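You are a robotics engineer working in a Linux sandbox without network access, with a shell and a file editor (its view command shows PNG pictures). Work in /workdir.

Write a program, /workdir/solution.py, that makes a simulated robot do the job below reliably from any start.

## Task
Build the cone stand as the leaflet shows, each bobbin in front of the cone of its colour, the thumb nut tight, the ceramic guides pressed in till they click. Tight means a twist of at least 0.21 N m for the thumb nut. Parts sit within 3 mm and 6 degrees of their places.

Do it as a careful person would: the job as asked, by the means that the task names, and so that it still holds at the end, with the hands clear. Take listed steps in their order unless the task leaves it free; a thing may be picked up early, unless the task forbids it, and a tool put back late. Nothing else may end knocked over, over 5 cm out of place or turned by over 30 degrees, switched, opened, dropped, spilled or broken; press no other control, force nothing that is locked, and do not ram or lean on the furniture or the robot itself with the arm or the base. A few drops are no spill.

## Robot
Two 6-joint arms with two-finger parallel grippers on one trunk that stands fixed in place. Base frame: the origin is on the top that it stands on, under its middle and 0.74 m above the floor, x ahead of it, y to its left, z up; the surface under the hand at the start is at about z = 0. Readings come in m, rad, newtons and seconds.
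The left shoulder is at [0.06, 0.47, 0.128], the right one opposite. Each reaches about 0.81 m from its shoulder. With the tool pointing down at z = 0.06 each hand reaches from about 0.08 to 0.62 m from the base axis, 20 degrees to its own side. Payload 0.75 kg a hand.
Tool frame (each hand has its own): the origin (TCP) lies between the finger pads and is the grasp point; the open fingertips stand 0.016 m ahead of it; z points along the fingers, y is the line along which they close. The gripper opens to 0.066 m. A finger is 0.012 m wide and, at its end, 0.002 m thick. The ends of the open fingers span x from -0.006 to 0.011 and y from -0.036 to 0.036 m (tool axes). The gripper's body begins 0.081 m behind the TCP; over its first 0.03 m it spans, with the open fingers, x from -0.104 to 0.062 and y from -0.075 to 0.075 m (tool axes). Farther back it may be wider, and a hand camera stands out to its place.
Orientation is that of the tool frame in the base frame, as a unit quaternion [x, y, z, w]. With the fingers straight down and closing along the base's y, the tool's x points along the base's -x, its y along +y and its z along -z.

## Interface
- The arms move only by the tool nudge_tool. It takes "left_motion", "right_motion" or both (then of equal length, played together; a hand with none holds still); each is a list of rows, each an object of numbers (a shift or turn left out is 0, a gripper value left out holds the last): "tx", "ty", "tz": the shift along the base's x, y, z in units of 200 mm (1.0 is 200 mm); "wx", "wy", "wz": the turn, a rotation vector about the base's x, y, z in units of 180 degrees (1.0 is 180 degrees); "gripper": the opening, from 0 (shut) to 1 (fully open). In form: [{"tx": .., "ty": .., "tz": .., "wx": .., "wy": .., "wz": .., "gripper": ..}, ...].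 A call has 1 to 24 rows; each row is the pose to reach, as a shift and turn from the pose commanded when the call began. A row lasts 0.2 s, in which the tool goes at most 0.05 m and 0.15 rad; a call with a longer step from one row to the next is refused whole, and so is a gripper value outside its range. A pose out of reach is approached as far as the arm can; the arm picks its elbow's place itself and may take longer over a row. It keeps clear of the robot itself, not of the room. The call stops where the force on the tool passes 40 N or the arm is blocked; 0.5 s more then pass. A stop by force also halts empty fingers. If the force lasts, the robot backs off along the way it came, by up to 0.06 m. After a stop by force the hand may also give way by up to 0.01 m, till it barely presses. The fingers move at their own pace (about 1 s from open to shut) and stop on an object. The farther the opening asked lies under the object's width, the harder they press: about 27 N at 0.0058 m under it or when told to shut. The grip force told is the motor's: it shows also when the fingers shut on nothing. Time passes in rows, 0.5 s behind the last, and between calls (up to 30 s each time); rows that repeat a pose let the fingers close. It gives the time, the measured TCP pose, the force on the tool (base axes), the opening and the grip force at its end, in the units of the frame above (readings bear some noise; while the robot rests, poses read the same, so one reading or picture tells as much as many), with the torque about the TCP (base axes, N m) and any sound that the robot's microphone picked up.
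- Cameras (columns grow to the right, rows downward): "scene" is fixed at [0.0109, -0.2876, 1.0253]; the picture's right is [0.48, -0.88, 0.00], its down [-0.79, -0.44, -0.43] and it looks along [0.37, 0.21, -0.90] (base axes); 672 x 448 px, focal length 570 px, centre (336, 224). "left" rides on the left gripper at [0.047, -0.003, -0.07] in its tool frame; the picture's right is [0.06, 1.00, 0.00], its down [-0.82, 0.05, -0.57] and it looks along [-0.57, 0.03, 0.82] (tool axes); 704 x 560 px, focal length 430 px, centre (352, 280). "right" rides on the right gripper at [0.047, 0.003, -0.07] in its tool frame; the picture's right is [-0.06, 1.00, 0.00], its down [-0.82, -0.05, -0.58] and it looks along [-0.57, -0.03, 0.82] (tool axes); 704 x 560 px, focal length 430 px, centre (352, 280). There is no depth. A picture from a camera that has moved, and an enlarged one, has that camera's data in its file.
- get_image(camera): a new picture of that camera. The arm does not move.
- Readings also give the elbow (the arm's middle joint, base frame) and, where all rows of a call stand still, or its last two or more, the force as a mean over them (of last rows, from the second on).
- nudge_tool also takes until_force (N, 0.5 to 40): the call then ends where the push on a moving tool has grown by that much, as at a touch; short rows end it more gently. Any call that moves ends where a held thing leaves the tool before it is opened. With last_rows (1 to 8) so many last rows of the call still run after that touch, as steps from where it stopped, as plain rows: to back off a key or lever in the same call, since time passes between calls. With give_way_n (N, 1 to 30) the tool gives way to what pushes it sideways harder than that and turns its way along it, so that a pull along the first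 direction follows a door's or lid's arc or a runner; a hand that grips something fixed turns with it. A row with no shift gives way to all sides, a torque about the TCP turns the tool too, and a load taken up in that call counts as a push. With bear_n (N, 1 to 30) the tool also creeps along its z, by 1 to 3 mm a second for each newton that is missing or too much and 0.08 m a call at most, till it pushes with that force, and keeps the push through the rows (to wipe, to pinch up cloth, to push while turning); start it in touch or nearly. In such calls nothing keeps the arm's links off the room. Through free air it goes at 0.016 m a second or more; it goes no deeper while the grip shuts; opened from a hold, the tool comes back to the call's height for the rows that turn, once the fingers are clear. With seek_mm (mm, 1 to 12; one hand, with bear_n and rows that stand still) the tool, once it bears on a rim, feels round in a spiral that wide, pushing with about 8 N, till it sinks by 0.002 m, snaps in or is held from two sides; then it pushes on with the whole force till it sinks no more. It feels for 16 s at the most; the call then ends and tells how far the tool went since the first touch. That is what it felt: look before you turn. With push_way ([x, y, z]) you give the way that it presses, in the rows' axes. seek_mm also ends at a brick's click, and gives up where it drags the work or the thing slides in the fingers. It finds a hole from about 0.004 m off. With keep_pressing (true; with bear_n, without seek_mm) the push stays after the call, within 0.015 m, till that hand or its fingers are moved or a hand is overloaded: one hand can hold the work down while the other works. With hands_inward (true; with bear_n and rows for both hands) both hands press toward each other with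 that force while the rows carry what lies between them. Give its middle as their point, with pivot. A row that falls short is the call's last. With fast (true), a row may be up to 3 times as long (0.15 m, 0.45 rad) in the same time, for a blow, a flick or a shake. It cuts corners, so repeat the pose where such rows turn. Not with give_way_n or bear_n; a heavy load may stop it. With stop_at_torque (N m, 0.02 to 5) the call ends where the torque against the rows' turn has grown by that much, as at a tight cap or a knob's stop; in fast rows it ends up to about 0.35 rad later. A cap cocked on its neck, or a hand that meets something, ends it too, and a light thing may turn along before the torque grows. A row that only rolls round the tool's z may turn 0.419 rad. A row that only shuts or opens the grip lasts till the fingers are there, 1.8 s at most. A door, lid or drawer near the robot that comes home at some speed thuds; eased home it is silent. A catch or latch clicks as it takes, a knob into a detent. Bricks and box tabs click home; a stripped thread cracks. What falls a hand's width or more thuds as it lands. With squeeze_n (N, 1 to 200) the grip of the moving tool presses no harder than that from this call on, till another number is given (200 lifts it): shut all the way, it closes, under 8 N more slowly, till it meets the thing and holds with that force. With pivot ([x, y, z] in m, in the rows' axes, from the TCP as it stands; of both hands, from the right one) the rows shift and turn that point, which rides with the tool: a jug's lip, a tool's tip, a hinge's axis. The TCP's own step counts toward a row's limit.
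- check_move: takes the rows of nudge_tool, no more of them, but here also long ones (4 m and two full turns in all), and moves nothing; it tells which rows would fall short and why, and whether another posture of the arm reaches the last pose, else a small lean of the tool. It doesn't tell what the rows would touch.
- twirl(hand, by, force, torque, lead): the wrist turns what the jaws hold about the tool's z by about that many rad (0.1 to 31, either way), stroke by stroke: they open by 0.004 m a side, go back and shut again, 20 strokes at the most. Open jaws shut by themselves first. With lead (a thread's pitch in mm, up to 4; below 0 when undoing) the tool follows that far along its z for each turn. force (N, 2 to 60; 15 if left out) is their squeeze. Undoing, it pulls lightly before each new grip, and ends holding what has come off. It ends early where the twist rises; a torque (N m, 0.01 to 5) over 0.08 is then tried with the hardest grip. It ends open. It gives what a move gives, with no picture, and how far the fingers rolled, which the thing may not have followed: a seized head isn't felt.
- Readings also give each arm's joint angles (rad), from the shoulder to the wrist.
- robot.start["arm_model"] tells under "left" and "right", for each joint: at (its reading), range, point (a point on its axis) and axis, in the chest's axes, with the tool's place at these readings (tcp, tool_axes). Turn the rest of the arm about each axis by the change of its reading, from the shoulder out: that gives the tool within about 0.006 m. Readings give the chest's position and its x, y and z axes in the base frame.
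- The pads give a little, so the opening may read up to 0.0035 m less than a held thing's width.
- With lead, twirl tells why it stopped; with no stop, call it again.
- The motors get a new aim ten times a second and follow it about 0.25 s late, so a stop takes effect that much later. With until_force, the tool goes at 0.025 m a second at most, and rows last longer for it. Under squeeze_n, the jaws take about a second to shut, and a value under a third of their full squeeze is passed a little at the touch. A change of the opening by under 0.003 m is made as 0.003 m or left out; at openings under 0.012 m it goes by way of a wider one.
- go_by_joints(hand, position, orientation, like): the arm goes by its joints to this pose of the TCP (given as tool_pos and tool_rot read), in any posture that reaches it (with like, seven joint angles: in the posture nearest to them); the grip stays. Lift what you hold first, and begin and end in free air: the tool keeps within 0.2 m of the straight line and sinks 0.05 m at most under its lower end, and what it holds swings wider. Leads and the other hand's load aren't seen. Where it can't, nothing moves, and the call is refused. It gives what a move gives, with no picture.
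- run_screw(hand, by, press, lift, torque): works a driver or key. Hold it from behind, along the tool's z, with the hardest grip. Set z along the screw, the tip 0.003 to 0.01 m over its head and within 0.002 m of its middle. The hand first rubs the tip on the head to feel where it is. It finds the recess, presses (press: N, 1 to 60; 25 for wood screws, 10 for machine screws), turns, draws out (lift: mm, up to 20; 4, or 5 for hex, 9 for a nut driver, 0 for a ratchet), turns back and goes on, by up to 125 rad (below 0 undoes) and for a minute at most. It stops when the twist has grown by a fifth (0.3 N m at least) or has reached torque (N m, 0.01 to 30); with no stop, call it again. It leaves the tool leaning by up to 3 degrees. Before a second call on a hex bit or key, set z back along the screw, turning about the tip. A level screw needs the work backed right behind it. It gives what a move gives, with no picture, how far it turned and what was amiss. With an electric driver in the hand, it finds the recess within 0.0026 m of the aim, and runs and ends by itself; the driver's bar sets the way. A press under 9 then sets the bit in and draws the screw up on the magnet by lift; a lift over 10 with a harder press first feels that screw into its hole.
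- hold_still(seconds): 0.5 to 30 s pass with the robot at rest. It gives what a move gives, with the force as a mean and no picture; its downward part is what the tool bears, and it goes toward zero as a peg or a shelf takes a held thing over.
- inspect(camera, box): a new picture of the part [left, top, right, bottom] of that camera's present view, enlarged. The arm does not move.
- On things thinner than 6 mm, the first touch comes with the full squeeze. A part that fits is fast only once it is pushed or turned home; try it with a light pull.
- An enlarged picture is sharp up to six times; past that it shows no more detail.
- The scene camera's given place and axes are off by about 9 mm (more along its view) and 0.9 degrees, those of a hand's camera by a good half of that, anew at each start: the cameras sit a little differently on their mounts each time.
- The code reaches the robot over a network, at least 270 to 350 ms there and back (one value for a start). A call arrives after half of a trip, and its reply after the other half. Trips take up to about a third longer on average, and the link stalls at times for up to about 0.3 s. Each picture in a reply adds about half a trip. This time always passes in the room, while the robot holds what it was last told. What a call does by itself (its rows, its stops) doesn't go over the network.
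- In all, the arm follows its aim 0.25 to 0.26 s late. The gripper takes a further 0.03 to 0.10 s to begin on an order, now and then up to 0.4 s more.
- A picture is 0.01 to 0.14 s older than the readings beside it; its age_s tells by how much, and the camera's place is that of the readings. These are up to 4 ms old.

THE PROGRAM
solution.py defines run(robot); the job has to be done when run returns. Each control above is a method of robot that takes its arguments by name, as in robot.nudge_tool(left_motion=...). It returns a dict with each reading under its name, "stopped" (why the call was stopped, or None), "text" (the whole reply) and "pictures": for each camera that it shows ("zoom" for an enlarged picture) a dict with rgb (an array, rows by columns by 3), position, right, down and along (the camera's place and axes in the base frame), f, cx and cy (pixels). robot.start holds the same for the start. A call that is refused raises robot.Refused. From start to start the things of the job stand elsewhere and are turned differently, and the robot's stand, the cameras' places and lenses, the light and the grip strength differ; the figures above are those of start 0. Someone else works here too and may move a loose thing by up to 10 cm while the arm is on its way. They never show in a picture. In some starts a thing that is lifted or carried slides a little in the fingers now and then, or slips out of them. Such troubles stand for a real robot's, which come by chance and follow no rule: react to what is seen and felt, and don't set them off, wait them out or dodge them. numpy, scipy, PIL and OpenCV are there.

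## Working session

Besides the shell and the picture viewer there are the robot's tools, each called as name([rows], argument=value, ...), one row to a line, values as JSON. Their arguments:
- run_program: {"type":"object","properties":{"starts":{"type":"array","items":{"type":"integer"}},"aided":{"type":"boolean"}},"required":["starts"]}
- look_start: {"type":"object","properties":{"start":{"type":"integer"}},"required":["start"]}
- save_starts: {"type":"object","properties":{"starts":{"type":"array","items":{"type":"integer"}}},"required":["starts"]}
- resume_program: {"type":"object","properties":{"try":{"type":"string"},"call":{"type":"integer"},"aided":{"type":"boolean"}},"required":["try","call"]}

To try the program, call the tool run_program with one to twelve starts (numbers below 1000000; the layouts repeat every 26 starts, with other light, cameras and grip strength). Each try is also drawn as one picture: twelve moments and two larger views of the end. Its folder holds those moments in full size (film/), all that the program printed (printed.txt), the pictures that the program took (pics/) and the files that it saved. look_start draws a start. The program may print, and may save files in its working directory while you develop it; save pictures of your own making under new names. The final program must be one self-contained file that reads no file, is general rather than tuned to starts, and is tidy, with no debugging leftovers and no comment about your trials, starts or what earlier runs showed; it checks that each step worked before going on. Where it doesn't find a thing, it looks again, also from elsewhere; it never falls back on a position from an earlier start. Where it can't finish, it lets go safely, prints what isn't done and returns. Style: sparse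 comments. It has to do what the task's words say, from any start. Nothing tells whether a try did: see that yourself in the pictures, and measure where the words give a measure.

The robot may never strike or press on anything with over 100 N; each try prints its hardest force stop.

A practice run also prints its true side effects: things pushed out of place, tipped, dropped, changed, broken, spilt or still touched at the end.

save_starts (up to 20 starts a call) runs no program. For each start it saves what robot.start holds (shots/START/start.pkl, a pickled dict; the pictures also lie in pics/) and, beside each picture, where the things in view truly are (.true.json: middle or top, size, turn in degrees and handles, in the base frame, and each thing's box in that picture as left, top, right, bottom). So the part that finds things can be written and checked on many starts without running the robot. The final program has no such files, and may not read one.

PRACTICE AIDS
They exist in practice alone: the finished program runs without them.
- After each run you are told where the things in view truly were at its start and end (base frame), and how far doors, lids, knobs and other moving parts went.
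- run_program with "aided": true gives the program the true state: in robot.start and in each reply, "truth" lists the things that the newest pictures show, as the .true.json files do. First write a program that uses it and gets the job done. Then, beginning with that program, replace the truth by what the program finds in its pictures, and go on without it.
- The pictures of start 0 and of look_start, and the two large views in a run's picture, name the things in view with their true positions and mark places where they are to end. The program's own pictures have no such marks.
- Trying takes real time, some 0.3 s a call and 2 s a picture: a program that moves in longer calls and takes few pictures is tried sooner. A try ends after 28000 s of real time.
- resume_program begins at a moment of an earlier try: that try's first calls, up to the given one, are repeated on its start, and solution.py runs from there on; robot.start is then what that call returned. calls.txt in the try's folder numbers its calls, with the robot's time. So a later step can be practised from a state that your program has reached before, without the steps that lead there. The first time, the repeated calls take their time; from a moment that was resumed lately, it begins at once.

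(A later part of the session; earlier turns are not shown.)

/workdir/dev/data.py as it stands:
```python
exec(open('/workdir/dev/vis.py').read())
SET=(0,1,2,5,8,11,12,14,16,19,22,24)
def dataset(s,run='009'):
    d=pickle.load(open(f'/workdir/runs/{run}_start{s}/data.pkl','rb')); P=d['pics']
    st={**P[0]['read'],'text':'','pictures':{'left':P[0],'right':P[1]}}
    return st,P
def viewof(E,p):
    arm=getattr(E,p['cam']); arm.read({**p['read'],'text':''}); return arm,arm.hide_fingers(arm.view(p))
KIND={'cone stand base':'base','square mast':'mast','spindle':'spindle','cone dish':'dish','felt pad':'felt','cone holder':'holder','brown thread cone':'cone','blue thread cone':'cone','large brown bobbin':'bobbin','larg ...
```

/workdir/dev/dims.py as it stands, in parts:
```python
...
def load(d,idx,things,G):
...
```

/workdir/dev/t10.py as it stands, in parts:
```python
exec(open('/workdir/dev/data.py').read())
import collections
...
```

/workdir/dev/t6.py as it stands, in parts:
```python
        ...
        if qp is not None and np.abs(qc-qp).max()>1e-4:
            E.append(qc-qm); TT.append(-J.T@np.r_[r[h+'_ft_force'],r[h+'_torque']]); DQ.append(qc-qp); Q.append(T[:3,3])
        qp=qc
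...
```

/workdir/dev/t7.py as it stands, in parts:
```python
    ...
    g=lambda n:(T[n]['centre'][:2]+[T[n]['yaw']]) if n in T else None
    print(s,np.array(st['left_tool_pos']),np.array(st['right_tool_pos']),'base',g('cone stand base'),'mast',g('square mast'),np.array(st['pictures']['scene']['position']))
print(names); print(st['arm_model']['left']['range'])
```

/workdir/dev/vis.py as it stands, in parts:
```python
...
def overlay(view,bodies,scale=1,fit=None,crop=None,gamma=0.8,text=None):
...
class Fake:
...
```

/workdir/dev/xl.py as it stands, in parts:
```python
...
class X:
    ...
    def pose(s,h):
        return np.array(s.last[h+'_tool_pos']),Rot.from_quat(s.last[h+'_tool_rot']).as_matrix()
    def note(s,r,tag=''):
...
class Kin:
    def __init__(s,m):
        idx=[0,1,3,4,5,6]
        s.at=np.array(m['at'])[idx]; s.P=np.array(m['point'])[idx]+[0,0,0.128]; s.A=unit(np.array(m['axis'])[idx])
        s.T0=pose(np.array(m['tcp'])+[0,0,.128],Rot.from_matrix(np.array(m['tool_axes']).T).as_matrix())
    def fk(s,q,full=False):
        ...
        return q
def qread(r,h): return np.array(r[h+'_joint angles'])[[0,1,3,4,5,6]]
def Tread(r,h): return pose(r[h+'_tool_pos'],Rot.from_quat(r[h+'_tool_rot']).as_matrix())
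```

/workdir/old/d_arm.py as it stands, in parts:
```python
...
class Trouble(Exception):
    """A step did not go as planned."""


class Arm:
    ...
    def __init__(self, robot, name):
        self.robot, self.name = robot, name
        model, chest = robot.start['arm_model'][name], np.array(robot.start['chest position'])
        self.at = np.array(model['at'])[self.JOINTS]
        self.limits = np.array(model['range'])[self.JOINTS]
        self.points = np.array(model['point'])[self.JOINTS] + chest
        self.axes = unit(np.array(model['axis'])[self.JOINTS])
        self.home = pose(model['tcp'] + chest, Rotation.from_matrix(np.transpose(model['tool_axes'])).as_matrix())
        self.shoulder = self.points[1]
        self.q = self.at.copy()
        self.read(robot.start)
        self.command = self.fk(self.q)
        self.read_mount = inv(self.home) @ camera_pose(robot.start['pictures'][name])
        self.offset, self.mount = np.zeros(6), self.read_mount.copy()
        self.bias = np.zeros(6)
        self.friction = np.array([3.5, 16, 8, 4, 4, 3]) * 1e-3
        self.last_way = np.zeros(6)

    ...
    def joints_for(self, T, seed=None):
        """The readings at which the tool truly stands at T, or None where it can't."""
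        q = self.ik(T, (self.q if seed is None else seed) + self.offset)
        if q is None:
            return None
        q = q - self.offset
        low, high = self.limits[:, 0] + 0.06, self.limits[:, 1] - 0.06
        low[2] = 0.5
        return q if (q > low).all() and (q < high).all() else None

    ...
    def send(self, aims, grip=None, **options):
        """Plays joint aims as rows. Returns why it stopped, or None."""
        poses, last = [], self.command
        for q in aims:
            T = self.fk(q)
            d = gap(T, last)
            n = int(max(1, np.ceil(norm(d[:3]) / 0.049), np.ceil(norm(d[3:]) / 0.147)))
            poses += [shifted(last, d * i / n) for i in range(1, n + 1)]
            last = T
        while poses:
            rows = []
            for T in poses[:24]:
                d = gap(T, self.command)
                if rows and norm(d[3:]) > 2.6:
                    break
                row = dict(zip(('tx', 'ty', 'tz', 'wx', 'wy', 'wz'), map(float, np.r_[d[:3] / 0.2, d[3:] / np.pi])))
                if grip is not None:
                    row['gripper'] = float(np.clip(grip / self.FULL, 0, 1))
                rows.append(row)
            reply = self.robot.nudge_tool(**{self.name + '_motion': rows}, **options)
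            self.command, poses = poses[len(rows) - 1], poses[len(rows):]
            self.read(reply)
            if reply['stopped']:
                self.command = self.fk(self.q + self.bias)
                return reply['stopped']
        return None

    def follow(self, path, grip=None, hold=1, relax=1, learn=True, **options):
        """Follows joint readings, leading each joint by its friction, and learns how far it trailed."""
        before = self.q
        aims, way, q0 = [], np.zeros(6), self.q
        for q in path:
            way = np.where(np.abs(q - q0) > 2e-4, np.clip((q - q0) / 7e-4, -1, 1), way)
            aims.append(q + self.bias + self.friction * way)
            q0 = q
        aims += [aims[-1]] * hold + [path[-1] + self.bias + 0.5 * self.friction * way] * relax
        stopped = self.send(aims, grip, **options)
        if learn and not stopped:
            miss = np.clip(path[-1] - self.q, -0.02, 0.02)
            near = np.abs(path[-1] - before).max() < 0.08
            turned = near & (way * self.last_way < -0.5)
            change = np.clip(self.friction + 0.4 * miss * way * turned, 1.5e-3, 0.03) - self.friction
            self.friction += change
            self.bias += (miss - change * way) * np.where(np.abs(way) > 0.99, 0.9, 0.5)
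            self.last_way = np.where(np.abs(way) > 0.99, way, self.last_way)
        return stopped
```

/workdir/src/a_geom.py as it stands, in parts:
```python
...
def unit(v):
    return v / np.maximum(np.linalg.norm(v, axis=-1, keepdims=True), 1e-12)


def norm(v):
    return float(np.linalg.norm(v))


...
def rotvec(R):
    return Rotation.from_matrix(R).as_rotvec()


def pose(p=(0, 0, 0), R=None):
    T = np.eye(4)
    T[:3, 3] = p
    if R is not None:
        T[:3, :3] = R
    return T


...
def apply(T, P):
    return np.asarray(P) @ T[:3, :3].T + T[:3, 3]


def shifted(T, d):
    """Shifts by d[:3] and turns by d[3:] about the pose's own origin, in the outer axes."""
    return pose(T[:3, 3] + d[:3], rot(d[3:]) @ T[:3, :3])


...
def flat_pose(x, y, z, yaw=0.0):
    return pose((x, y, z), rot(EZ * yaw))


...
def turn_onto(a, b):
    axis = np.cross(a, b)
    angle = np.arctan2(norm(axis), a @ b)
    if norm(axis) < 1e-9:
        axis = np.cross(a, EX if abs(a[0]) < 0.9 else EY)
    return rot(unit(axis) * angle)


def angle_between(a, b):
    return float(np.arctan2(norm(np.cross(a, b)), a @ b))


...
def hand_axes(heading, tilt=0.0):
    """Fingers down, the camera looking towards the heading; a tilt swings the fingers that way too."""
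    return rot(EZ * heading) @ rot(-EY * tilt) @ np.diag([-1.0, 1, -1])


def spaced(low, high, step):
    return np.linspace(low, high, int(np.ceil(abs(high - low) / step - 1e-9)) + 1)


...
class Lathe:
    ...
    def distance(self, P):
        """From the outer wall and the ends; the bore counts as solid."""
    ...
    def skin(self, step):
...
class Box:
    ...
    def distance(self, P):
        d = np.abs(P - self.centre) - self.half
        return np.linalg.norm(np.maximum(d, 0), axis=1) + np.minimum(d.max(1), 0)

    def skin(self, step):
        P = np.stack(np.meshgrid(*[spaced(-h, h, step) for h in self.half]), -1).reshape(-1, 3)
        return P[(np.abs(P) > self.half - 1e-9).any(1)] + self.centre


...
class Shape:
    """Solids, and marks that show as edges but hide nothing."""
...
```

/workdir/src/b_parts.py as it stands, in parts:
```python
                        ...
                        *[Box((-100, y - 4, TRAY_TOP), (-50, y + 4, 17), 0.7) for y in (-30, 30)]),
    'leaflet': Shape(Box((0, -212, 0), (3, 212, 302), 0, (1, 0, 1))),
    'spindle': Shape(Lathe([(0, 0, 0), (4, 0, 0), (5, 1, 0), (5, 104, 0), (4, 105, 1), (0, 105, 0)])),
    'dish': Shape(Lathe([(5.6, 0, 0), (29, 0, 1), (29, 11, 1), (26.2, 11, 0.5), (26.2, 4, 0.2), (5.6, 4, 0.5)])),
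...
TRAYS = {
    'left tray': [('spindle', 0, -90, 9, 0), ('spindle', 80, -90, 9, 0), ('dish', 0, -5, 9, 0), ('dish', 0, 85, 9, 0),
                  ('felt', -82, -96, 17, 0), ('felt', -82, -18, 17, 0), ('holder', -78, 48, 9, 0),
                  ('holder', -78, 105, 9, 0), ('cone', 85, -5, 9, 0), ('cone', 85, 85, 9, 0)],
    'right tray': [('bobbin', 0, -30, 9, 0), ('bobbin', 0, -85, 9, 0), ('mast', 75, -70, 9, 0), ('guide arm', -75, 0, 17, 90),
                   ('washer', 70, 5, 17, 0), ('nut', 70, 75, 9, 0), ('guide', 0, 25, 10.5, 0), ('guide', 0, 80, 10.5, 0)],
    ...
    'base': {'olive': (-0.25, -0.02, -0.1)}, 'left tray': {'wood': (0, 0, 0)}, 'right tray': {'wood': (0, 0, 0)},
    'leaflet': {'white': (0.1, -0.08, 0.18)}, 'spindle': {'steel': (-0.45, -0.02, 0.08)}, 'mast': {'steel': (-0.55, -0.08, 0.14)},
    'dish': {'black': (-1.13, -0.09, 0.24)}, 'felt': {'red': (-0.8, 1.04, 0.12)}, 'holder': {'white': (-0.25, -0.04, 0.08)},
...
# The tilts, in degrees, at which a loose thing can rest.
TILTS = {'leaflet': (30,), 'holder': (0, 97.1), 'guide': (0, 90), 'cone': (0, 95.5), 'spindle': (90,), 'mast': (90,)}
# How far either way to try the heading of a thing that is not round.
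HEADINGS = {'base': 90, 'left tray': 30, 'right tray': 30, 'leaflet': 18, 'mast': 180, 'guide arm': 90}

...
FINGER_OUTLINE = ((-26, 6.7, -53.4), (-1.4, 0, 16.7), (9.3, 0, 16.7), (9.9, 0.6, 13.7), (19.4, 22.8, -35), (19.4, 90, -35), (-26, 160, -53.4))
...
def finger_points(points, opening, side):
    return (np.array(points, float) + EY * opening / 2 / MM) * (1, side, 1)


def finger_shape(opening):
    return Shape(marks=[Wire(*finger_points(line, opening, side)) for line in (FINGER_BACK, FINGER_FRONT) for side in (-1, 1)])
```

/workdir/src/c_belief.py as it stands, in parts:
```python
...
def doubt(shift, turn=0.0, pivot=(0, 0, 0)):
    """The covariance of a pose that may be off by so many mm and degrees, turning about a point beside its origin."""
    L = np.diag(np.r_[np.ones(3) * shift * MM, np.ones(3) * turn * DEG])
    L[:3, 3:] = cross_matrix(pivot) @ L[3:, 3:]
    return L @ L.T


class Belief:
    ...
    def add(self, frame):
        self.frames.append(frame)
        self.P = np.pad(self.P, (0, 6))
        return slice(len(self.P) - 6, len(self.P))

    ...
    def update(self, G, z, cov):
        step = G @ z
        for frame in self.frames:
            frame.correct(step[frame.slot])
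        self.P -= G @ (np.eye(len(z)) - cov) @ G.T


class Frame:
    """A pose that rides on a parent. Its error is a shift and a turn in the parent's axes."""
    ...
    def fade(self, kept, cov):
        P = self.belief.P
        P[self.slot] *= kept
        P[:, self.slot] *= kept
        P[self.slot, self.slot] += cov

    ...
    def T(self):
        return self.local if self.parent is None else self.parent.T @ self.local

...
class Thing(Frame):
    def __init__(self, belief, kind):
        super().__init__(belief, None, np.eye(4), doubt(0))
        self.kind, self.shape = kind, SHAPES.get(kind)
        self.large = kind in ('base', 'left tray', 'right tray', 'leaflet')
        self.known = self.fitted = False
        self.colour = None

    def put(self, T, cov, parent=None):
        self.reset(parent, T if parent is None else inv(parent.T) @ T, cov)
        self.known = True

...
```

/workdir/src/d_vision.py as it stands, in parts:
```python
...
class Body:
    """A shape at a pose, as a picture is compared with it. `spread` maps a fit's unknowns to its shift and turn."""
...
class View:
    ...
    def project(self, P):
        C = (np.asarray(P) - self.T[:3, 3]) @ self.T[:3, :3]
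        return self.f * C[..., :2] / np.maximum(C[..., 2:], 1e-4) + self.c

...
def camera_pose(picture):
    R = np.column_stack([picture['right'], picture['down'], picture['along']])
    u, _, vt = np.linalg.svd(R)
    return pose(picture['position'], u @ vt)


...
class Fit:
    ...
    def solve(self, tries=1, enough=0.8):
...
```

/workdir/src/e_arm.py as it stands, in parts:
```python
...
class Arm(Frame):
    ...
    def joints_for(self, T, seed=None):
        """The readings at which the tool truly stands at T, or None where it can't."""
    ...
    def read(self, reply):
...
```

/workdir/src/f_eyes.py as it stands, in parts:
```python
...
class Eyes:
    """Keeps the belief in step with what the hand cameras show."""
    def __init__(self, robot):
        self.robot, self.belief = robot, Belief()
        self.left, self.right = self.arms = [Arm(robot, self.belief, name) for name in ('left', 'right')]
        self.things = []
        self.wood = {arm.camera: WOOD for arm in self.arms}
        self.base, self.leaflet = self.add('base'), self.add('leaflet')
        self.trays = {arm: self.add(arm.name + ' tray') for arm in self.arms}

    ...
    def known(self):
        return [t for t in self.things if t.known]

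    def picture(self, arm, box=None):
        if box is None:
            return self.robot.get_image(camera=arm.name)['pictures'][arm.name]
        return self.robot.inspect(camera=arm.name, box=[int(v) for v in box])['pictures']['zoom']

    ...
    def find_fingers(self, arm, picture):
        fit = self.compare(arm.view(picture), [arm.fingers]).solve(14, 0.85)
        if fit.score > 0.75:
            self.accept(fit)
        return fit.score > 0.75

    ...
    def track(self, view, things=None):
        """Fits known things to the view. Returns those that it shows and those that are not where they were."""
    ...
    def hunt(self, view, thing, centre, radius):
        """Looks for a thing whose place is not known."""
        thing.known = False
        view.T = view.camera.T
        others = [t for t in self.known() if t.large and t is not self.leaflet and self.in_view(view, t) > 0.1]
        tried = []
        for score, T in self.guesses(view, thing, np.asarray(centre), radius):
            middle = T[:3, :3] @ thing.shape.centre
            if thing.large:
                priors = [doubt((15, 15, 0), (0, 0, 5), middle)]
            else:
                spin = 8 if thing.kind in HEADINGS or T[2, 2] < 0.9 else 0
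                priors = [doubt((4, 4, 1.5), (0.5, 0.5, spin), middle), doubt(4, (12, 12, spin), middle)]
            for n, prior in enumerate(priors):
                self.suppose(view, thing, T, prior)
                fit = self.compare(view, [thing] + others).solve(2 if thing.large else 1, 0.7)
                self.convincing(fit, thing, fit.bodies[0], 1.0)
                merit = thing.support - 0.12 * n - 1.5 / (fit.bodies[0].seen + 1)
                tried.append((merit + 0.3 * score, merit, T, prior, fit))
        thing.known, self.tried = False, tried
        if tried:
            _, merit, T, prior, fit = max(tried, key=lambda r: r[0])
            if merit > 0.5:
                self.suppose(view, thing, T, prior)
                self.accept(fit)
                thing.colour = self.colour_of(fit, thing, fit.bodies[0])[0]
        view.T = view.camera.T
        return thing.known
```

```bash
cd /workdir && python3 - <<'EOF'
import re
s=open('src/b_parts.py').read()
s=s.replace("    'leaflet': Shape(Box((0, -212, 0), (3, 212, 302), 0, (1, 0, 1))),\n","").replace("'leaflet': {'white': (0.1, -0.08, 0.18)}, ","").replace("'leaflet': (30,), ","").replace("'leaflet': 18, ","")
open('src/b_parts.py','w').write(s)
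s=open('src/c_belief.py').read()
s=s.replace(", 'right tray', 'leaflet')",", 'right tray')")
open('src/c_belief.py','w').write(s)
s=open('src/f_eyes.py').read()
s=s.replace("self.base, self.leaflet = self.add('base'), self.add('leaflet')","self.base = self.add('base')").replace(" and t is not self.leaflet","")
open('src/f_eyes.py','w').write(s)
EOF
cat > dev/t11.py <<'EOF'
exec(open('/workdir/dev/data.py').read())
ims=[]
for s in [int(a) for a in sys.argv[1:]] or SET:
    st,P=dataset(s); E=Eyes(Fake(st)); tr=P[0]['truth']; out=[]; t0=time.time()
    for arm in E.arms: E.find_fingers(arm,st['pictures'][arm.name])
    for th,idx,c,r in ((E.base,(2,3),(.35,-.1),.18),(E.trays[E.right],(4,5,6),(.37,-.37),.15),(E.trays[E.left],(7,8,9,10,11),(.35,.21),.15)):
        parts=[]
        for i in idx:
            arm,v=viewof(E,P[i])
            if not th.known and E.hunt(v,th,c,r):
                for k,x,y,z,a in TRAYS.get(th.kind,()):
                    p=E.add(k); p.home=th.T@flat_pose(x*MM,y*MM,z*MM,a*DEG); p.put(p.home,doubt((1.5,1.5,.5),(.3,.3,2*(k in HEADINGS))),th); parts.append(p)
            seen,missing=E.track(v)
            for p in missing:
                if p not in parts: out.append(f'MISS{i} {p.kind} {p.support:.2f}')
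                else: p.known=False; out.append(f'm{i} {p.kind} {p.support:.2f}')
            for p in parts:
                if not p.known:
                    ok=E.hunt(v,p,p.home[:2,3],.2); m=sorted([x[1] for x in E.tried])[::-1][:3]
                    out.append(f'h{i} {p.kind} {ok} {np.array(m)}')
            if i==idx[-1] and parts: ims.append(overlay(v,[Body(t.shape,t.T) for t in E.known()],.6,text=s))
    print(s,f'{time.time()-t0:.0f}s',*out,sep=' | ')
    err=[]
    for t in tr:
        c=[p for p in E.known() if p.kind==KIND[t['name']]]
        d=[apply(p.T,p.shape.centre)-t['centre'] for p in c]; k=np.argmin([norm(x) for x in d]); p=c[k]
        err.append(norm(d[k])/MM); tilt=angle_between(p.axis,EZ)/DEG
        if err[-1]>5 or abs(tilt-t['tilt'])>3 or (p.kind in('cone','bobbin') and str(p.colour) not in t['name']): print('   BAD',t['name'],d[k]/MM,round(tilt),t['tilt'],p.colour)
    print('   median err',np.median(err).round(1),'guides',[(round(angle_between(p.axis,EZ)/DEG),p.known) for p in E.things if p.kind=='guide'])
pickle.dump(ims,open(f'/tmp/ims{sys.argv[1]}.pkl','wb'))
EOF
export OMP_NUM_THREADS=1 OPENBLAS_NUM_THREADS=1; python3 dev/t11.py 0 1 2 5 8 11 > /tmp/a & python3 dev/t11.py 12 14 16 19 22 24 >/tmp/b; wait; cat /tmp/a /tmp/b
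```

```text
0 | 69s | m4 bobbin 0.14 | m4 guide 0.26 | h4 bobbin False [0.45 0.28 0.25] | h4 guide True [0.77 0.76 0.69] | m5 guide 0.26 | h5 bobbin True [0.75 0.72 0.64] | h5 guide True [0.71 0.68 0.68] | m6 bobbin 0.20 | m6 guide 0.15 | h6 bobbin False [0.35 0.31 0.24] | h6 guide True [0.71 0.67 0.65] | m7 holder 0.05 | h7 holder True [0.71 0.48 0.27] | MISS9 base 0.15 | MISS9 right tray 0.24 | MISS9 washer 0.09 | MISS9 nut 0.06 | MISS9 guide 0.03 | MISS10 guide 0.25
   BAD large brown bobbin [-19.07  68.46  -0.55] 0 0 blue
   median err 4.2 guides [(90, True), (0, True)]
1 | 49s | m7 holder 0.07 | m7 cone -0.07 | h7 holder True [0.79 0.68 0.52] | h7 cone True [0.83 0.74 0.5 ]
   median err 0.8 guides [(0, True), (0, True)]
2 | 34s | m4 bobbin 0.02 | m4 nut 0.08 | h4 bobbin True [0.74 0.61] | h4 nut True [0.79 0.7 ] | m7 holder 0.09 | h7 holder True [0.73 0.61 0.58]
   median err 2.7 guides [(0, True), (0, True)]
5 | 92s | m7 holder 0.16 | m7 holder -0.03 | h7 holder True [0.8  0.69 0.55] | h7 holder False [0.46 0.42 0.39] | h8 holder False [0.44 0.39 0.38] | h9 holder True [0.61 0.49 0.45]
   BAD cone stand base [-9.49 -2.38 -0.5 ] 0 0 olive
   BAD square mast [-13.42  -2.93   0.44] 0 0 steel
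   BAD spindle [-6.27 -1.72 -0.29] 0 0 steel
   BAD felt pad [-5.64 -0.54 -0.56] 0 0 red
   BAD brown thread cone [-4.92 -3.03 -0.13] 0 0 brown
   BAD large brown bobbin [-12.75  -2.91  -0.43] 0 0 brown
   BAD spindle [-6.44 -2.82 -0.5 ] 0 0 steel
   BAD cone dish [-5.15 -1.71 -0.89] 0 0 black
   BAD felt pad [-7.   -0.26 -0.1 ] 0 0 red
   BAD cone holder [-69.1  147.96   8.98] 97 97 white
   BAD large blue bobbin [-12.79  -3.02  -0.61] 0 0 blue
   BAD guide arm [-11.75  -2.24  -0.69] 0 0 steel
   BAD thick washer [-11.16  -3.49  -0.14] 0 0 brass
   median err 7.0 guides [(0, True), (0, True)]
8 | 121s | m4 guide 0.29 | m4 guide 0.27 | h4 guide True [0.78 0.68 0.67] | h4 guide True [0.77 0.74 0.68] | m5 guide 0.14 | h5 guide True [0.73 0.71 0.66] | m6 guide 0.16 | h6 guide True [0.68 0.66 0.57] | m7 dish -0.05 | m7 holder 0.09 | m7 holder 0.09 | h7 dish True [0.79 0.62] | h7 holder True [0.75 0.74 0.69] | h7 holder True [0.74 0.69 0.29] | MISS9 guide 0.37
   BAD cone stand base [ 7.33 -6.33 -0.5 ] 0 0 olive
   BAD square mast [ 4.84 -7.91  0.37] 0 0 steel
   BAD spindle [ 8.12 -4.76 -0.47] 0 0 steel
   BAD cone dish [ 9.69 -4.38 -0.85] 0 0 black
   BAD felt pad [ 8.02 -3.95 -0.42] 0 0 red
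   BAD cone holder [ 9.65 -3.44  0.09] 97 97 white
   BAD brown thread cone [ 8.97 -5.23 -0.01] 0 0 brown
   BAD large brown bobbin [ 4.72 -7.95 -0.6 ] 0 0 brown
   BAD spindle [ 8.05 -5.36 -0.4 ] 0 0 steel
   BAD cone dish [ 8.68 -4.57 -0.85] 0 0 black
   BAD felt pad [ 7.38 -4.25 -0.3 ] 0 0 red
   BAD cone holder [ 9.02 -3.6  -0.41] 0 0 white
   BAD blue thread cone [ 9.68 -4.9  -0.04] 0 0 blue
   BAD large blue bobbin [ 4.98 -7.08 -0.66] 0 0 blue
   BAD guide arm [ 5.44 -7.13 -0.74] 0 0 steel
   BAD thick washer [ 6.06 -7.65 -0.11] 0 0 brass
   median err 9.7 guides [(100, True), (0, True)]
11 | 91s | m4 guide 0.26 | h4 guide True [0.75 0.68 0.66] | m6 guide 0.23 | h6 guide True [0.54 0.53 0.52] | MISS7 base 0.04 | m7 holder 0.07 | m7 holder 0.06 | h7 holder True [0.78 0.66 0.52] | h7 holder True [0.73 0.56 0.54] | MISS9 guide 0.28 | MISS10 guide 0.02
   median err 1.7 guides [(0, True), (78, True)]
12 | 20s | m7 cone -0.07 | h7 cone True [0.83 0.76 0.49]
   BAD blue thread cone [ 4.47 -3.57 -0.44] 0 0 blue
   median err 3.6 guides [(0, True), (0, True)]
14 | 24s | m7 holder 0.08 | h7 holder True [0.82 0.76 0.71]
   BAD cone stand base [-4.73 -3.17 -0.5 ] 0 0 olive
   BAD square mast [-6.77 -3.34  0.27] 0 0 steel
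   BAD large brown bobbin [-6.43 -3.24 -0.75] 0 0 brown
   BAD large blue bobbin [-6.24 -3.39 -0.71] 0 0 blue
   BAD guide arm [-6.29 -2.88 -0.57] 0 0 steel
   BAD thick washer [-7.12 -3.84  0.04] 0 0 brass
   median err 4.4 guides [(0, True), (0, True)]
16 | 189s | m4 bobbin 0.04 | m4 guide 0.26 | m4 guide 0.31 | h4 bobbin True [0.8  0.65] | h4 guide False [0.49 0.46 0.44] | h4 guide True [0.65 0.61 0.6 ] | h5 guide True [0.69 0.59 0.52] | m6 guide 0.11 | h6 guide True [0.55 0.51 0.43] | MISS7 base 0.24 | m7 holder 0.06 | m7 holder 0.03 | h7 holder False [0.43 0.26 0.22] | h7 holder False [0.28 0.23 0.18] | h8 holder True [0.77 0.7  0.25] | h8 holder False [0.36 0.32 0.32] | MISS9 guide 0.29 | h9 holder False [0.39 0.34 0.26] | MISS10 base 0.13 | MISS10 right tray 0.01 | MISS10 guide 0.00 | MISS10 mast 0.00 | MISS10 guide arm 0.17 | h10 holder False [] | h11 holder True [0.62 0.51 0.5 ]
   BAD cone stand base [-6.66  5.7  -0.5 ] 0 0 olive
   BAD square mast [-3.31  5.5   0.45] 0 0 steel
   BAD spindle [20.27 28.04 -0.37] 0 0 steel
   BAD cone dish [ 5.65 29.86 -0.89] 0 0 black
   BAD felt pad [13.06 21.85 -0.49] 0 0 red
   BAD cone holder [ 1.41 23.31 -4.28] 20 23 white
   BAD brown thread cone [14.36 35.76 -0.14] 0 0 brown
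   BAD large brown bobbin [-3.69  4.95 -0.33] 0 0 brown
   BAD spindle [20.82 34.23 -0.42] 0 0 steel
   BAD cone dish [13.28 28.97 -1.08] 0 0 black
   BAD felt pad [19.09 21.28 -0.01] 0 0 red
   BAD cone holder [ 7.33 21.69 -0.41] 0 0 white
   BAD blue thread cone [ 6.77 36.68 -0.03] 0 0 blue
   BAD large blue bobbin [-4.64  5.17 -0.59] 0 0 blue
   BAD guide arm [-4.59  4.93 -0.5 ] 0 0 steel
   BAD thick washer [-4.25  6.04 -0.07] 0 0 brass
   median err 24.6 guides [(0, True), (102, True)]
19 | 34s | m7 holder 0.07 | h7 holder True [0.76 0.66 0.46]
   BAD cone stand base [ 3.45 -4.42 -0.5 ] 0 0 olive
   BAD square mast [-4.77 -5.93  0.22] 0 0 steel
   BAD spindle [ 7.77 -4.72 -0.38] 0 0 steel
   BAD cone dish [12.33 -4.51 -0.76] 0 0 black
   BAD felt pad [ 9.26 -2.46 -0.4 ] 0 0 red
   BAD cone holder [13.93 -1.71  0.39] 97 97 white
   BAD brown thread cone [10.17 -6.92 -0.02] 0 0 brown
   BAD large brown bobbin [-5.51 -4.64 -0.8 ] 0 0 brown
   BAD spindle [ 7.73 -6.72 -0.5 ] 0 0 steel
   BAD cone dish [10.03 -4.64 -0.84] 0 0 black
   BAD felt pad [ 7.2  -2.71 -0.45] 0 0 red
   BAD cone holder [11.25 -2.56 -0.15] 0 0 white
   BAD blue thread cone [12.55 -6.75  0.07] 0 0 blue
   BAD large blue bobbin [-4.09 -4.63 -0.81] 0 0 blue
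   BAD guide arm [-4.08 -2.87 -0.57] 0 0 steel
   BAD thick washer [-3.55 -6.92  0.01] 0 0 brass
   median err 9.3 guides [(0, True), (0, True)]
22 | 124s | m4 guide 0.27 | m4 guide 0.29 | h4 guide True [0.69 0.67 0.66] | h4 guide True [0.72 0.63 0.63] | m5 nut 0.00 | h5 nut True [0.8  0.71] | m6 guide 0.03 | h6 guide True [0.61 0.58 0.56] | m7 holder 0.11 | m7 holder 0.00 | h7 holder True [0.7  0.6  0.45] | h7 holder True [0.62 0.61 0.48] | m8 holder 0.28 | h8 holder True [0.62 0.45 0.36] | MISS9 guide 0.01 | MISS10 guide 0.10 | m11 holder 0.15 | h11 holder True [0.78 0.71 0.33]
   median err 2.5 guides [(104, True), (0, True)]
24 | 136s | m4 guide 0.26 | m4 guide 0.26 | h4 guide True [0.78 0.77 0.69] | h4 guide True [0.74 0.67 0.64] | m5 guide 0.14 | h5 guide True [0.69 0.68 0.66] | m6 bobbin 0.37 | m6 guide 0.22 | h6 bobbin False [0.39 0.28 0.25] | h6 guide True [0.68 0.66 0.63] | m7 holder 0.06 | h7 holder True [0.5  0.3  0.12] | m8 holder 0.05 | h8 holder False [0.44 0.38 0.38] | MISS9 base 0.14 | MISS9 guide 0.04 | h9 holder True [0.75 0.7  0.52] | MISS10 base 0.17 | MISS10 right tray 0.08 | MISS10 nut 0.06 | MISS10 guide 0.16
   BAD cone stand base [ 21.6  -18.45  -0.5 ] 0 0 olive
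   BAD square mast [  4.82 -24.96   0.12] 0 0 steel
   BAD spindle [ 1.06  5.71 -0.45] 0 0 steel
   BAD cone dish [-2.87  5.87 -0.93] 0 0 black
   BAD cone holder [-3.47  3.84  0.01] 0 0 white
   BAD brown thread cone [-0.66  7.58 -0.07] 0 0 brown
   BAD large brown bobbin [ 1.69 34.27 -0.66] 0 0 blue
   BAD spindle [ 1.06  7.65 -0.5 ] 0 0 steel
   BAD cone dish [-0.69  5.63 -0.94] 0 0 black
   BAD blue thread cone [-2.77  7.75  0.13] 0 0 blue
   BAD large blue bobbin [  5.69 -20.73  -0.66] 0 0 blue
   BAD guide arm [  7.21 -16.66  -0.7 ] 0 0 steel
   BAD thick washer [  8.06 -24.27  -0.21] 0 0 brass
   median err 7.7 guides [(90, True), (0, True)]
```

```bash
cd /workdir && export OMP_NUM_THREADS=1 OPENBLAS_NUM_THREADS=1 && python3 - <<'EOF'
exec(open('/workdir/dev/data.py').read())
txt='''0 [-1.33 -0.07 -0.22  2.76  0.97 -2.3 ] [ 0.71  0.85 -0.77 -2.31  1.24 -1.5 ]
1 [-0.87 -0.38  0.25  2.21 -0.12  1.12] [-0.7  -0.16 -0.01  1.51  0.37  0.06]
2 [-1.17 -0.95  0.2   4.28 -0.43 -0.49] [-0.47  0.41 -0.46  0.38  1.02 -2.1 ]
5 [ 0.43  0.74 -0.59 -1.82  0.66  4.22] [-0.39  1.28 -1.15 -2.33  3.35 -3.08]
8 [ 0.59 -0.27  0.34  1.01 -1.88  2.02] [ 2.03  0.5  -0.57 -5.68  0.29  2.51]
11 [-2.28 -0.52  0.13  5.14  1.07  1.39] [-1.6  -0.26 -0.08  2.83  1.31 -1.09]
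12 [ 0.24 -0.81  0.16  1.1  -1.18  0.94] [ 0.08  0.66 -0.47 -0.57  0.88  1.76]
14 [-0.2   0.2  -0.34 -0.24  0.64  2.51] [ 0.25  0.75 -0.75 -2.28  1.64 -2.43]
16 [ 1.88  1.37 -1.63 -6.68  1.72 -0.21] [-1.46 -0.52  0.19  2.95  0.25 -3.2 ]
19 [ 2.59 -0.09 -0.3  -3.58 -2.39  2.38] [-1.67  0.29 -0.34  2.76  1.31 -1.1 ]
22 [ 0.4   0.68 -0.52 -1.46  0.48  2.86] [ 0.75 -0.43  0.6  -0.86 -1.64 -1.71]
24 [-1.07  0.48 -0.6  -0.22  2.5   1.39] [ 1.6   0.08  0.16 -3.02 -1.27  3.17]'''
O=[];D=[];D2=[]
for l in txt.split('\n'):
    v=np.array(l.replace('[',' ').replace(']',' ').split(),float); st,P=dataset(int(v[0])); E=Eyes(Fake(st))
    for arm,o in zip(E.arms,(v[1:7],v[7:])):
        g=gap(arm.fk(arm.q+o*DEG),arm.fk(arm.q)); O.append(o); D.append(np.r_[g[:3]/MM,norm(g[3:])/DEG])
        q=arm.joints_for(pose((.35,.2 if arm is E.left else -.2,.05),hand_axes(0))); g=gap(arm.fk(q+o*DEG),arm.fk(q)); D2.append(g[:3]/MM)
O=np.array(O);D=np.array(D); print(O.std(0),O.mean(0)); print(D.mean(0),D.std(0),np.std(D2,0),np.mean(D2,0)); print(np.sqrt(np.linalg.eigvalsh(np.cov(O.T))))
EOF
```

```text
[1.25 0.61 0.5  2.94 1.35 2.13] [-0.07  0.16 -0.28 -0.17  0.45  0.3 ]
[ 0.6  -1.4   0.64  3.58] [3.08 5.27 2.47 1.32] [1.97 5.02 2.39] [ 0.73 -1.57  0.42]
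[0.09 0.17 0.24 1.35 2.19 3.34]
```

```bash
cd /workdir
cat >> src/b_parts.py <<'EOF'


BODY_POINTS = np.vstack([Box(low, high).skin(13 * MM) for low, high in (
    ((-38, -75, -111), (38, 75, -81)), ((-108, -28, -165), (-38, 28, -83)),
    ((30, -14, -100), (64, 14, -62)), ((-40, -45, -215), (40, 45, -111)))])
FINGER_POINTS = np.array([(x, y, 16.7 - s) for s in (0, 3, 6, 10, 15, 21, 28, 36, 45, 55, 65, 75, 85)
                          for x in spaced(-1.4 - 0.35 * s, 9.3 + 0.2 * s, 4 + s / 8)
                          for y in spaced(0.096 * s, 2 + 0.42 * s, 4 + s / 8)])


def hand_points(opening):
    """Points on the gripper in tool axes, and the room that each should be given."""
    P = np.vstack([BODY_POINTS] + [finger_points(FINGER_POINTS, opening, side) * MM for side in (-1, 1)])
    return P, np.clip(0.07 * (10 * MM - P[:, 2]), 0, 7 * MM)
EOF
cat > src/e_arm.py <<'EOF'
# ---------------------------------------------------------------- arms

class Trouble(Exception):
    """A step did not go as planned."""


class Arm(Frame):
    """One arm. Its error as a frame is that of its joint readings; `hand` takes up what these don't explain."""

    JOINTS = [0, 1, 3, 4, 5, 6]
    FULL = 0.066
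    SLACK = doubt(0.8, 0.15)

    def __init__(self, robot, belief, name):
        self.robot, self.name = robot, name
        model, chest = robot.start['arm_model'][name], np.array(robot.start['chest position'])
        self.limits = np.array(model['range'])[self.JOINTS]
        self.points = np.array(model['point'])[self.JOINTS] + chest
        self.axes = unit(np.array(model['axis'])[self.JOINTS])
        self.home = pose(model['tcp'] + chest, Rotation.from_matrix(np.transpose(model['tool_axes'])).as_matrix())
        self.q = self.q_home = np.array(model['at'])[self.JOINTS]
        self.shoulder = self.points[1]
        self.offset, self.bias, self.last_way = np.zeros(6), np.zeros(6), np.zeros(6)
        self.friction = np.array([3.5, 16, 8, 4, 4, 3]) * 1e-3
        J = self.jacobian(self.q)[:3]
        super().__init__(belief, None, np.eye(4), np.linalg.inv(np.eye(6) / (3 * DEG) ** 2 + J.T @ J / (5 * MM) ** 2))
        self.mount = inv(self.home) @ camera_pose(robot.start['pictures'][name])
        self.hand = Frame(belief, self, np.eye(4), self.SLACK)
        self.camera = Frame(belief, self.hand, self.mount, doubt(6, 0.5))
        self.fingers = Thing(belief, 'fingers')
        self.fingers.put(self.hand.T, doubt(0.3, 0.2), self.hand)
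        self.load = None
        self.read(robot.start)
        self.command = self.fk(self.q)

    @property
    def T(self):
        return self.fk(self.q + self.offset)

    @property
    def tool(self):
        return self.hand.T

    def motion(self, point):
        M = np.zeros((6, len(self.belief.P)))
        M[:, self.slot] = self.jacobian(self.q + self.offset, point)
        return M

    def correct(self, step):
        self.offset = self.offset + step

    def chain(self, q):
        T, origins, axes = np.eye(4), [], []
        for p, a, turn in zip(self.points, self.axes, q - self.q_home):
            origins.append(T[:3, :3] @ p + T[:3, 3])
            axes.append(T[:3, :3] @ a)
            R = rot(a * turn)
            T = T @ pose(p - R @ p, R)
        return T @ self.home, np.array(origins), np.array(axes)

    def fk(self, q):
        return self.chain(q)[0]

    def tool_at(self, q):
        return self.fk(q + self.offset) @ self.hand.local

    def jacobian(self, q, point=None):
        T, origins, axes = self.chain(q)
        return np.vstack([np.cross(axes, (T[:3, 3] if point is None else point) - origins).T, axes.T])

    def ik(self, T, q):
        for _ in range(25):
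            now, origins, axes = self.chain(q)
            e = gap(T, now)
            if norm(e) < 1e-5:
                return q
            J = np.vstack([np.cross(axes, now[:3, 3] - origins).T, axes.T])
            step = np.linalg.solve(J.T @ J + 1e-5 * np.eye(6), J.T @ e)
            q = q + step * min(1, 0.5 / norm(step))
        return None

    def stretch(self, T):
        """How far the wrist stands from the shoulder."""
        return norm(T[:3, 3] - 0.2 * T[:3, 2] - self.shoulder)

    def bearing(self, point):
        return float(np.arctan2(point[1] - self.shoulder[1], point[0] - self.shoulder[0]))

    def joints_for(self, T, seed=None):
        """The readings at which the tool truly stands at T, or None where it can't."""
        if self.stretch(T) > 0.592:
            return None
        if seed is None:
            seed = np.array([0, 0.2, 1.2, 0, 1.7, 0])
            seed[0] = self.q_home[0] + self.axes[0, 2] * (self.bearing(T[:3, 3] - 0.2 * T[:3, 2]) - self.bearing(self.home[:3, 3]))
            now, _, axes = self.chain(seed)
            seed[5] = rotvec(turn_onto(T[:3, 2], now[:3, 2]) @ T[:3, :3] @ now[:3, :3].T) @ axes[5]
        q = self.ik(T @ inv(self.hand.local), seed + self.offset)
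        if q is None:
            return None
        q = q - self.offset
        low, high = self.limits[:, 0] + 0.05, self.limits[:, 1] - 0.05
        low[2], low[4] = 0.4, 0.25
        return q if (q > low).all() and (q < high).all() else None

    def line(self, goal, q=None, step=0.03, turn=0.1):
        """Joint readings along a straight line to the goal, or None where it leaves the arm's reach."""
        q = self.q if q is None else q
        start, path = self.tool_at(q), []
        d = gap(goal, start)
        n = int(max(1, np.ceil(norm(d[:3]) / step), np.ceil(norm(d[3:]) / turn)))
        for i in range(1, n + 1):
            q = self.joints_for(shifted(start, d * i / n), q)
            if q is None:
                return None
            path.append(q)
        return path

    def stand_at(self, q):
        kept = np.exp(-norm(q - self.q) / 0.8 - 0.003)
        self.hand.local = shifted(np.eye(4), gap(self.hand.local, np.eye(4)) * kept)
        self.hand.fade(kept, (1 - kept ** 2) * self.SLACK)
        self.q = q

    def read(self, reply):
        key = self.name + '_'
        T = pose(reply[key + 'tool_pos'], Rotation.from_quat(reply[key + 'tool_rot']).as_matrix())
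        coarse = np.array(reply[key + 'joint angles'])[self.JOINTS]
        weight = np.r_[np.full(3, 1 / 0.1e-3), np.full(3, 1 / 0.7e-3)]
        J = self.jacobian(coarse) * weight[:, None]
        self.stand_at(coarse + np.linalg.solve(J.T @ J + np.eye(6) / 1e-3 ** 2, J.T @ (gap(T, self.fk(coarse)) * weight)))
        self.opening = reply[key + 'opening']
        self.force = np.array(reply.get(key + 'mean force', reply[key + 'ft_force']))
        self.reply = reply

    def view(self, picture):
        q = self.ik(camera_pose(picture) @ inv(self.mount), self.q)
        self.stand_at(self.q if q is None else q)
        self.fingers.shape = finger_shape(self.opening)
        return View(picture, self.camera)

    def hide_fingers(self, view):
        mask = np.zeros((view.h, view.w), np.uint8)
        for side in (-1, 1):
            uv = view.project(apply(self.fingers.T, finger_points(FINGER_OUTLINE, self.opening, side) * MM))
            cv2.fillPoly(mask, [np.rint(uv).astype(np.int32)], 1)
            cv2.polylines(mask, [np.rint(uv).astype(np.int32)], True, 1, int(3 + view.f / 70))
        view.blocked = mask > 0
        return view

    def send(self, aims, grip=None, **options):
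        """Plays joint aims as rows. Returns why it stopped, or None."""
        poses, last = [], self.command
        for q in aims:
            T = self.fk(q)
            d = gap(T, last)
            n = int(max(1, np.ceil(norm(d[:3]) / 0.049), np.ceil(norm(d[3:]) / 0.147)))
            poses += [shifted(last, d * i / n) for i in range(1, n + 1)]
            last = T
        while poses:
            rows = []
            for T in poses[:24]:
                d = gap(T, self.command)
                if rows and norm(d[3:]) > 1.5:
                    break
                rows.append(dict(zip(('tx', 'ty', 'tz', 'wx', 'wy', 'wz'), map(float, np.r_[d[:3] / 0.2, d[3:] / np.pi]))))
                if grip is not None:
                    rows[-1]['gripper'] = float(np.clip(grip / self.FULL, 0, 1))
            reply = self.robot.nudge_tool(**{self.name + '_motion': rows}, **options)
            self.command, poses = poses[len(rows) - 1], poses[len(rows):]
            self.read(reply)
            if reply['stopped']:
                self.command = self.fk(self.q + self.bias)
                return reply['stopped']
        return None

    def grip(self, opening, **options):
        rows = [{'gripper': float(np.clip(opening / self.FULL, 0, 1))}] * 2
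        self.read(self.robot.nudge_tool(**{self.name + '_motion': rows}, **options))

    def follow(self, path, grip=None, learn=True, **options):
        """Follows joint readings, leading each joint by its friction, and learns how far it trailed."""
        aims, way, before = [], np.zeros(6), self.q
        for q0, q in zip([before] + path, path):
            way = np.where(np.abs(q - q0) > 2e-4, np.clip((q - q0) / 7e-4, -1, 1), way)
            aims.append(q + self.bias + self.friction * way)
        stopped = self.send(aims + [aims[-1], path[-1] + self.bias + 0.5 * self.friction * way], grip, **options)
        if learn and not stopped:
            miss = np.clip(path[-1] - self.q, -0.02, 0.02)
            turned = (np.abs(path[-1] - before).max() < 0.08) & (way * self.last_way < -0.5)
            change = np.clip(self.friction + 0.4 * miss * way * turned, 1.5e-3, 0.03) - self.friction
            self.friction += change
            self.bias += (miss - change * way) * np.where(np.abs(way) > 0.99, 0.9, 0.5)
            self.last_way = np.where(np.abs(way) > 0.99, way, self.last_way)
        return stopped

    def go(self, goal, step=0.03, **options):
        path = self.line(goal, step=step, turn=3.3 * step)
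        if path is None:
            raise Trouble(f'the {self.name} arm cannot reach {np.round(goal[:3, 3], 3)}')
        return self.follow(path, **options)

    def settle(self, goal, across=0.8 * MM, tries=4):
        for _ in range(tries):
            d = gap(goal, self.tool)
            if norm(d[:2]) < across and abs(d[2]) < 1.5 * across and norm(d[3:]) < 0.8 * DEG:
                break
            self.go(goal, 0.015)
EOF
cat > src/g_hands.py <<'EOF'
# ---------------------------------------------------------------- moving about

def raised(T, height):
    return pose(EZ * height) @ T


class Hands(Eyes):
    """Finds free ways for the hands and what they hold."""

    def __init__(self, robot):
        super().__init__(robot)
        self.pole = unit(np.array(robot.start['pictures']['scene']['position']) - 0.08 * EZ)
        self.back = 0.5

    def room(self, P, margin=0.0, ignore=(), most=0.03):
        """How far points are from the table, the camera's pole, the leaflet and the known things."""
        margin = margin + np.zeros(len(P))
        up = P - 0.08 * EZ
        pole = np.linalg.norm(up - np.maximum(up @ self.pole, 0)[:, None] * self.pole, axis=1) - 0.03
        foot = np.hypot(np.hypot(P[:, 0], P[:, 1]), np.maximum(P[:, 2] - 0.08, 0)) - 0.05
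        leaflet = (self.back - P[:, 0]) * np.cos(27 * DEG) + P[:, 2] * np.sin(27 * DEG)
        least = min(most, (np.min([pole, foot, leaflet] + ([] if 'table' in ignore else [P[:, 2]]), 0) - margin).min())
        for thing in self.known():
            if thing not in ignore:
                T, shape = thing.T, thing.shape
                local = (P - T[:3, 3]) @ T[:3, :3]
                near = np.maximum(shape.low - local, local - shape.high).max(1) - margin < least
                if near.any():
                    least = min(least, (shape.distance(local[near]) - margin[near]).min())
        return least

    def hand_room(self, arm, T, opening, ignore=(), q=None):
        P, margin = hand_points(opening)
        P = apply(T, P)
        if q is not None:
            joints = arm.chain(q)[1]
            P = np.vstack([P, np.linspace(joints[2], T[:3, 3] - 0.2 * T[:3, 2], 10)])
            margin = np.r_[margin, np.full(10, 0.045)]
        return self.room(P, margin, (*ignore, arm.load))

    def way_room(self, arm, q, opening):
        T = arm.tool_at(q)
        room = self.hand_room(arm, T, opening, q=q)
        if arm.load:
            room = min(room, self.room(apply(T @ arm.load.local, arm.load.shape.skin), ignore=[arm.load]))
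        return room

    def lifted(self, arm, q, level):
        """A way straight up to a level, drawn in towards the shoulder where the arm is too short."""
        T = arm.tool_at(q)
        if level <= T[2, 3]:
            return [q]
        inwards = unit((arm.shoulder - T[:3, 3]) * (1, 1, 0))
        for pull in (0, 0.015, 0.03, 0.06, 0.1):
            path = arm.line(pose(inwards * pull + EZ * (level - T[2, 3])) @ T, q)
            if path:
                return [q] + path
        return None

    def route(self, arm, goal, opening, wanted=0.016):
        """Up, across and down again, as low as leaves room."""
        ends = [self.way_room(arm, q, opening) for q in (arm.q, goal)]
        best, lowest = (-1.0, None), min(arm.tool[2, 3], arm.tool_at(goal)[2, 3])
        for level in np.arange(lowest, 0.37, 0.025):
            up, down = self.lifted(arm, arm.q, level), self.lifted(arm, goal, level)
            if not up or not down:
                continue
            d = gap(arm.tool_at(down[-1]), arm.tool_at(up[-1]))
            n = int(max(1, np.ceil(norm(d[:3]) / 0.03), np.ceil(np.abs(down[-1] - up[-1]).max() / 0.11)))
            across = list(np.linspace(up[-1], down[-1], n + 1)[1:])
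            spare = 1.0
            for i, q in enumerate(across):
                allowed = [wanted] + [ends[0] + 0.004 * (i + 1)] * (len(up) == 1) + [ends[1] + 0.004 * (n - i - 1)] * (len(down) == 1)
                spare = min(spare, self.way_room(arm, q, opening) - min(allowed))
                if spare < best[0]:
                    break
            else:
                for leg, end in ((up, ends[0]), (down, ends[1])):
                    spare = min([spare] + [self.way_room(arm, q, opening) - min(end - MM, wanted / 2) for q in leg[1:]])
                if spare > best[0]:
                    best = spare, up[1:] + up[1:][-1:] + across + down[::-1][:-1] + down[:len(down) > 1]
                if spare > -0.1 * MM:
                    break
        if best[0] < -wanted / 2:
            raise Trouble(f'no free way for the {arm.name} hand')
        return best[1]

    def travel(self, arm, goal, opening=None):
        q = arm.joints_for(goal)
        if q is None:
            raise Trouble(f'the {arm.name} arm cannot reach {np.round(goal[:3, 3], 3)}')
        stopped = arm.follow(self.route(arm, q, max(arm.opening, opening or 0)), opening)
        if stopped:
            raise Trouble(f'the {arm.name} hand was stopped on its way: {stopped}')

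    def viewpoints(self, arm, target, distance):
        """Free poses from which the camera has the target well before it, the handiest first."""
        poses = []
        for turn in np.array([0, -30, 30, -60, 60, -90, 90]) * DEG:
            for tilt in np.array([0, 15, 30]) * DEG:
                R = hand_axes(0.6 * arm.bearing(target) + turn, tilt)
                eye = target - R @ (-np.sin(20 * DEG), 0, np.cos(20 * DEG)) * distance
                T = pose(eye - R @ arm.camera.local[:3, 3], R)
                if 0.27 < arm.stretch(T) < 0.575:
                    poses.append((abs(turn) + 2 * tilt, T))
        for _, T in sorted(poses, key=lambda p: p[0]):
            q = arm.joints_for(T)
            if q is not None and self.way_room(arm, q, arm.FULL) > 0.02:
                yield T
EOF
cat > dev/hook.py <<'EOF'
"""development only: logging, overlays and checkpoints"""
import os,pickle,time,sys
class Rec:
    def __init__(s,robot): s.r=robot; s.start=robot.start; s.Refused=robot.Refused; s.n=0; s.log=open('log.txt','w'); s.last=None
    def __getattr__(s,name):
        f=getattr(s.r,name)
        def call(**k):
            r=f(**k); s.n+=1; s.last=r
            if 'truth' in r and r['truth']: s.truth=r['truth']
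            t=r['text']; extra=[l for l in t.split('\n') if any(w in l.lower() for w in('sound','stop','click','thud','heard','short'))]
            s.log.write(f"{s.n} {name} { {a:(len(b) if isinstance(b,list) and 'motion' in a else b) for a,b in k.items()} } t={r.get('t')} {r['stopped']} {extra}\n"); s.log.flush()
            if r['stopped'] or extra: print('   >>',s.n,name,r['stopped'],extra)
            return r
        return call
    def __getstate__(s): return {'n':s.n}
    def __setstate__(s,d): s.__dict__.update(d)
EOF
echo ok
```

```text
ok
```

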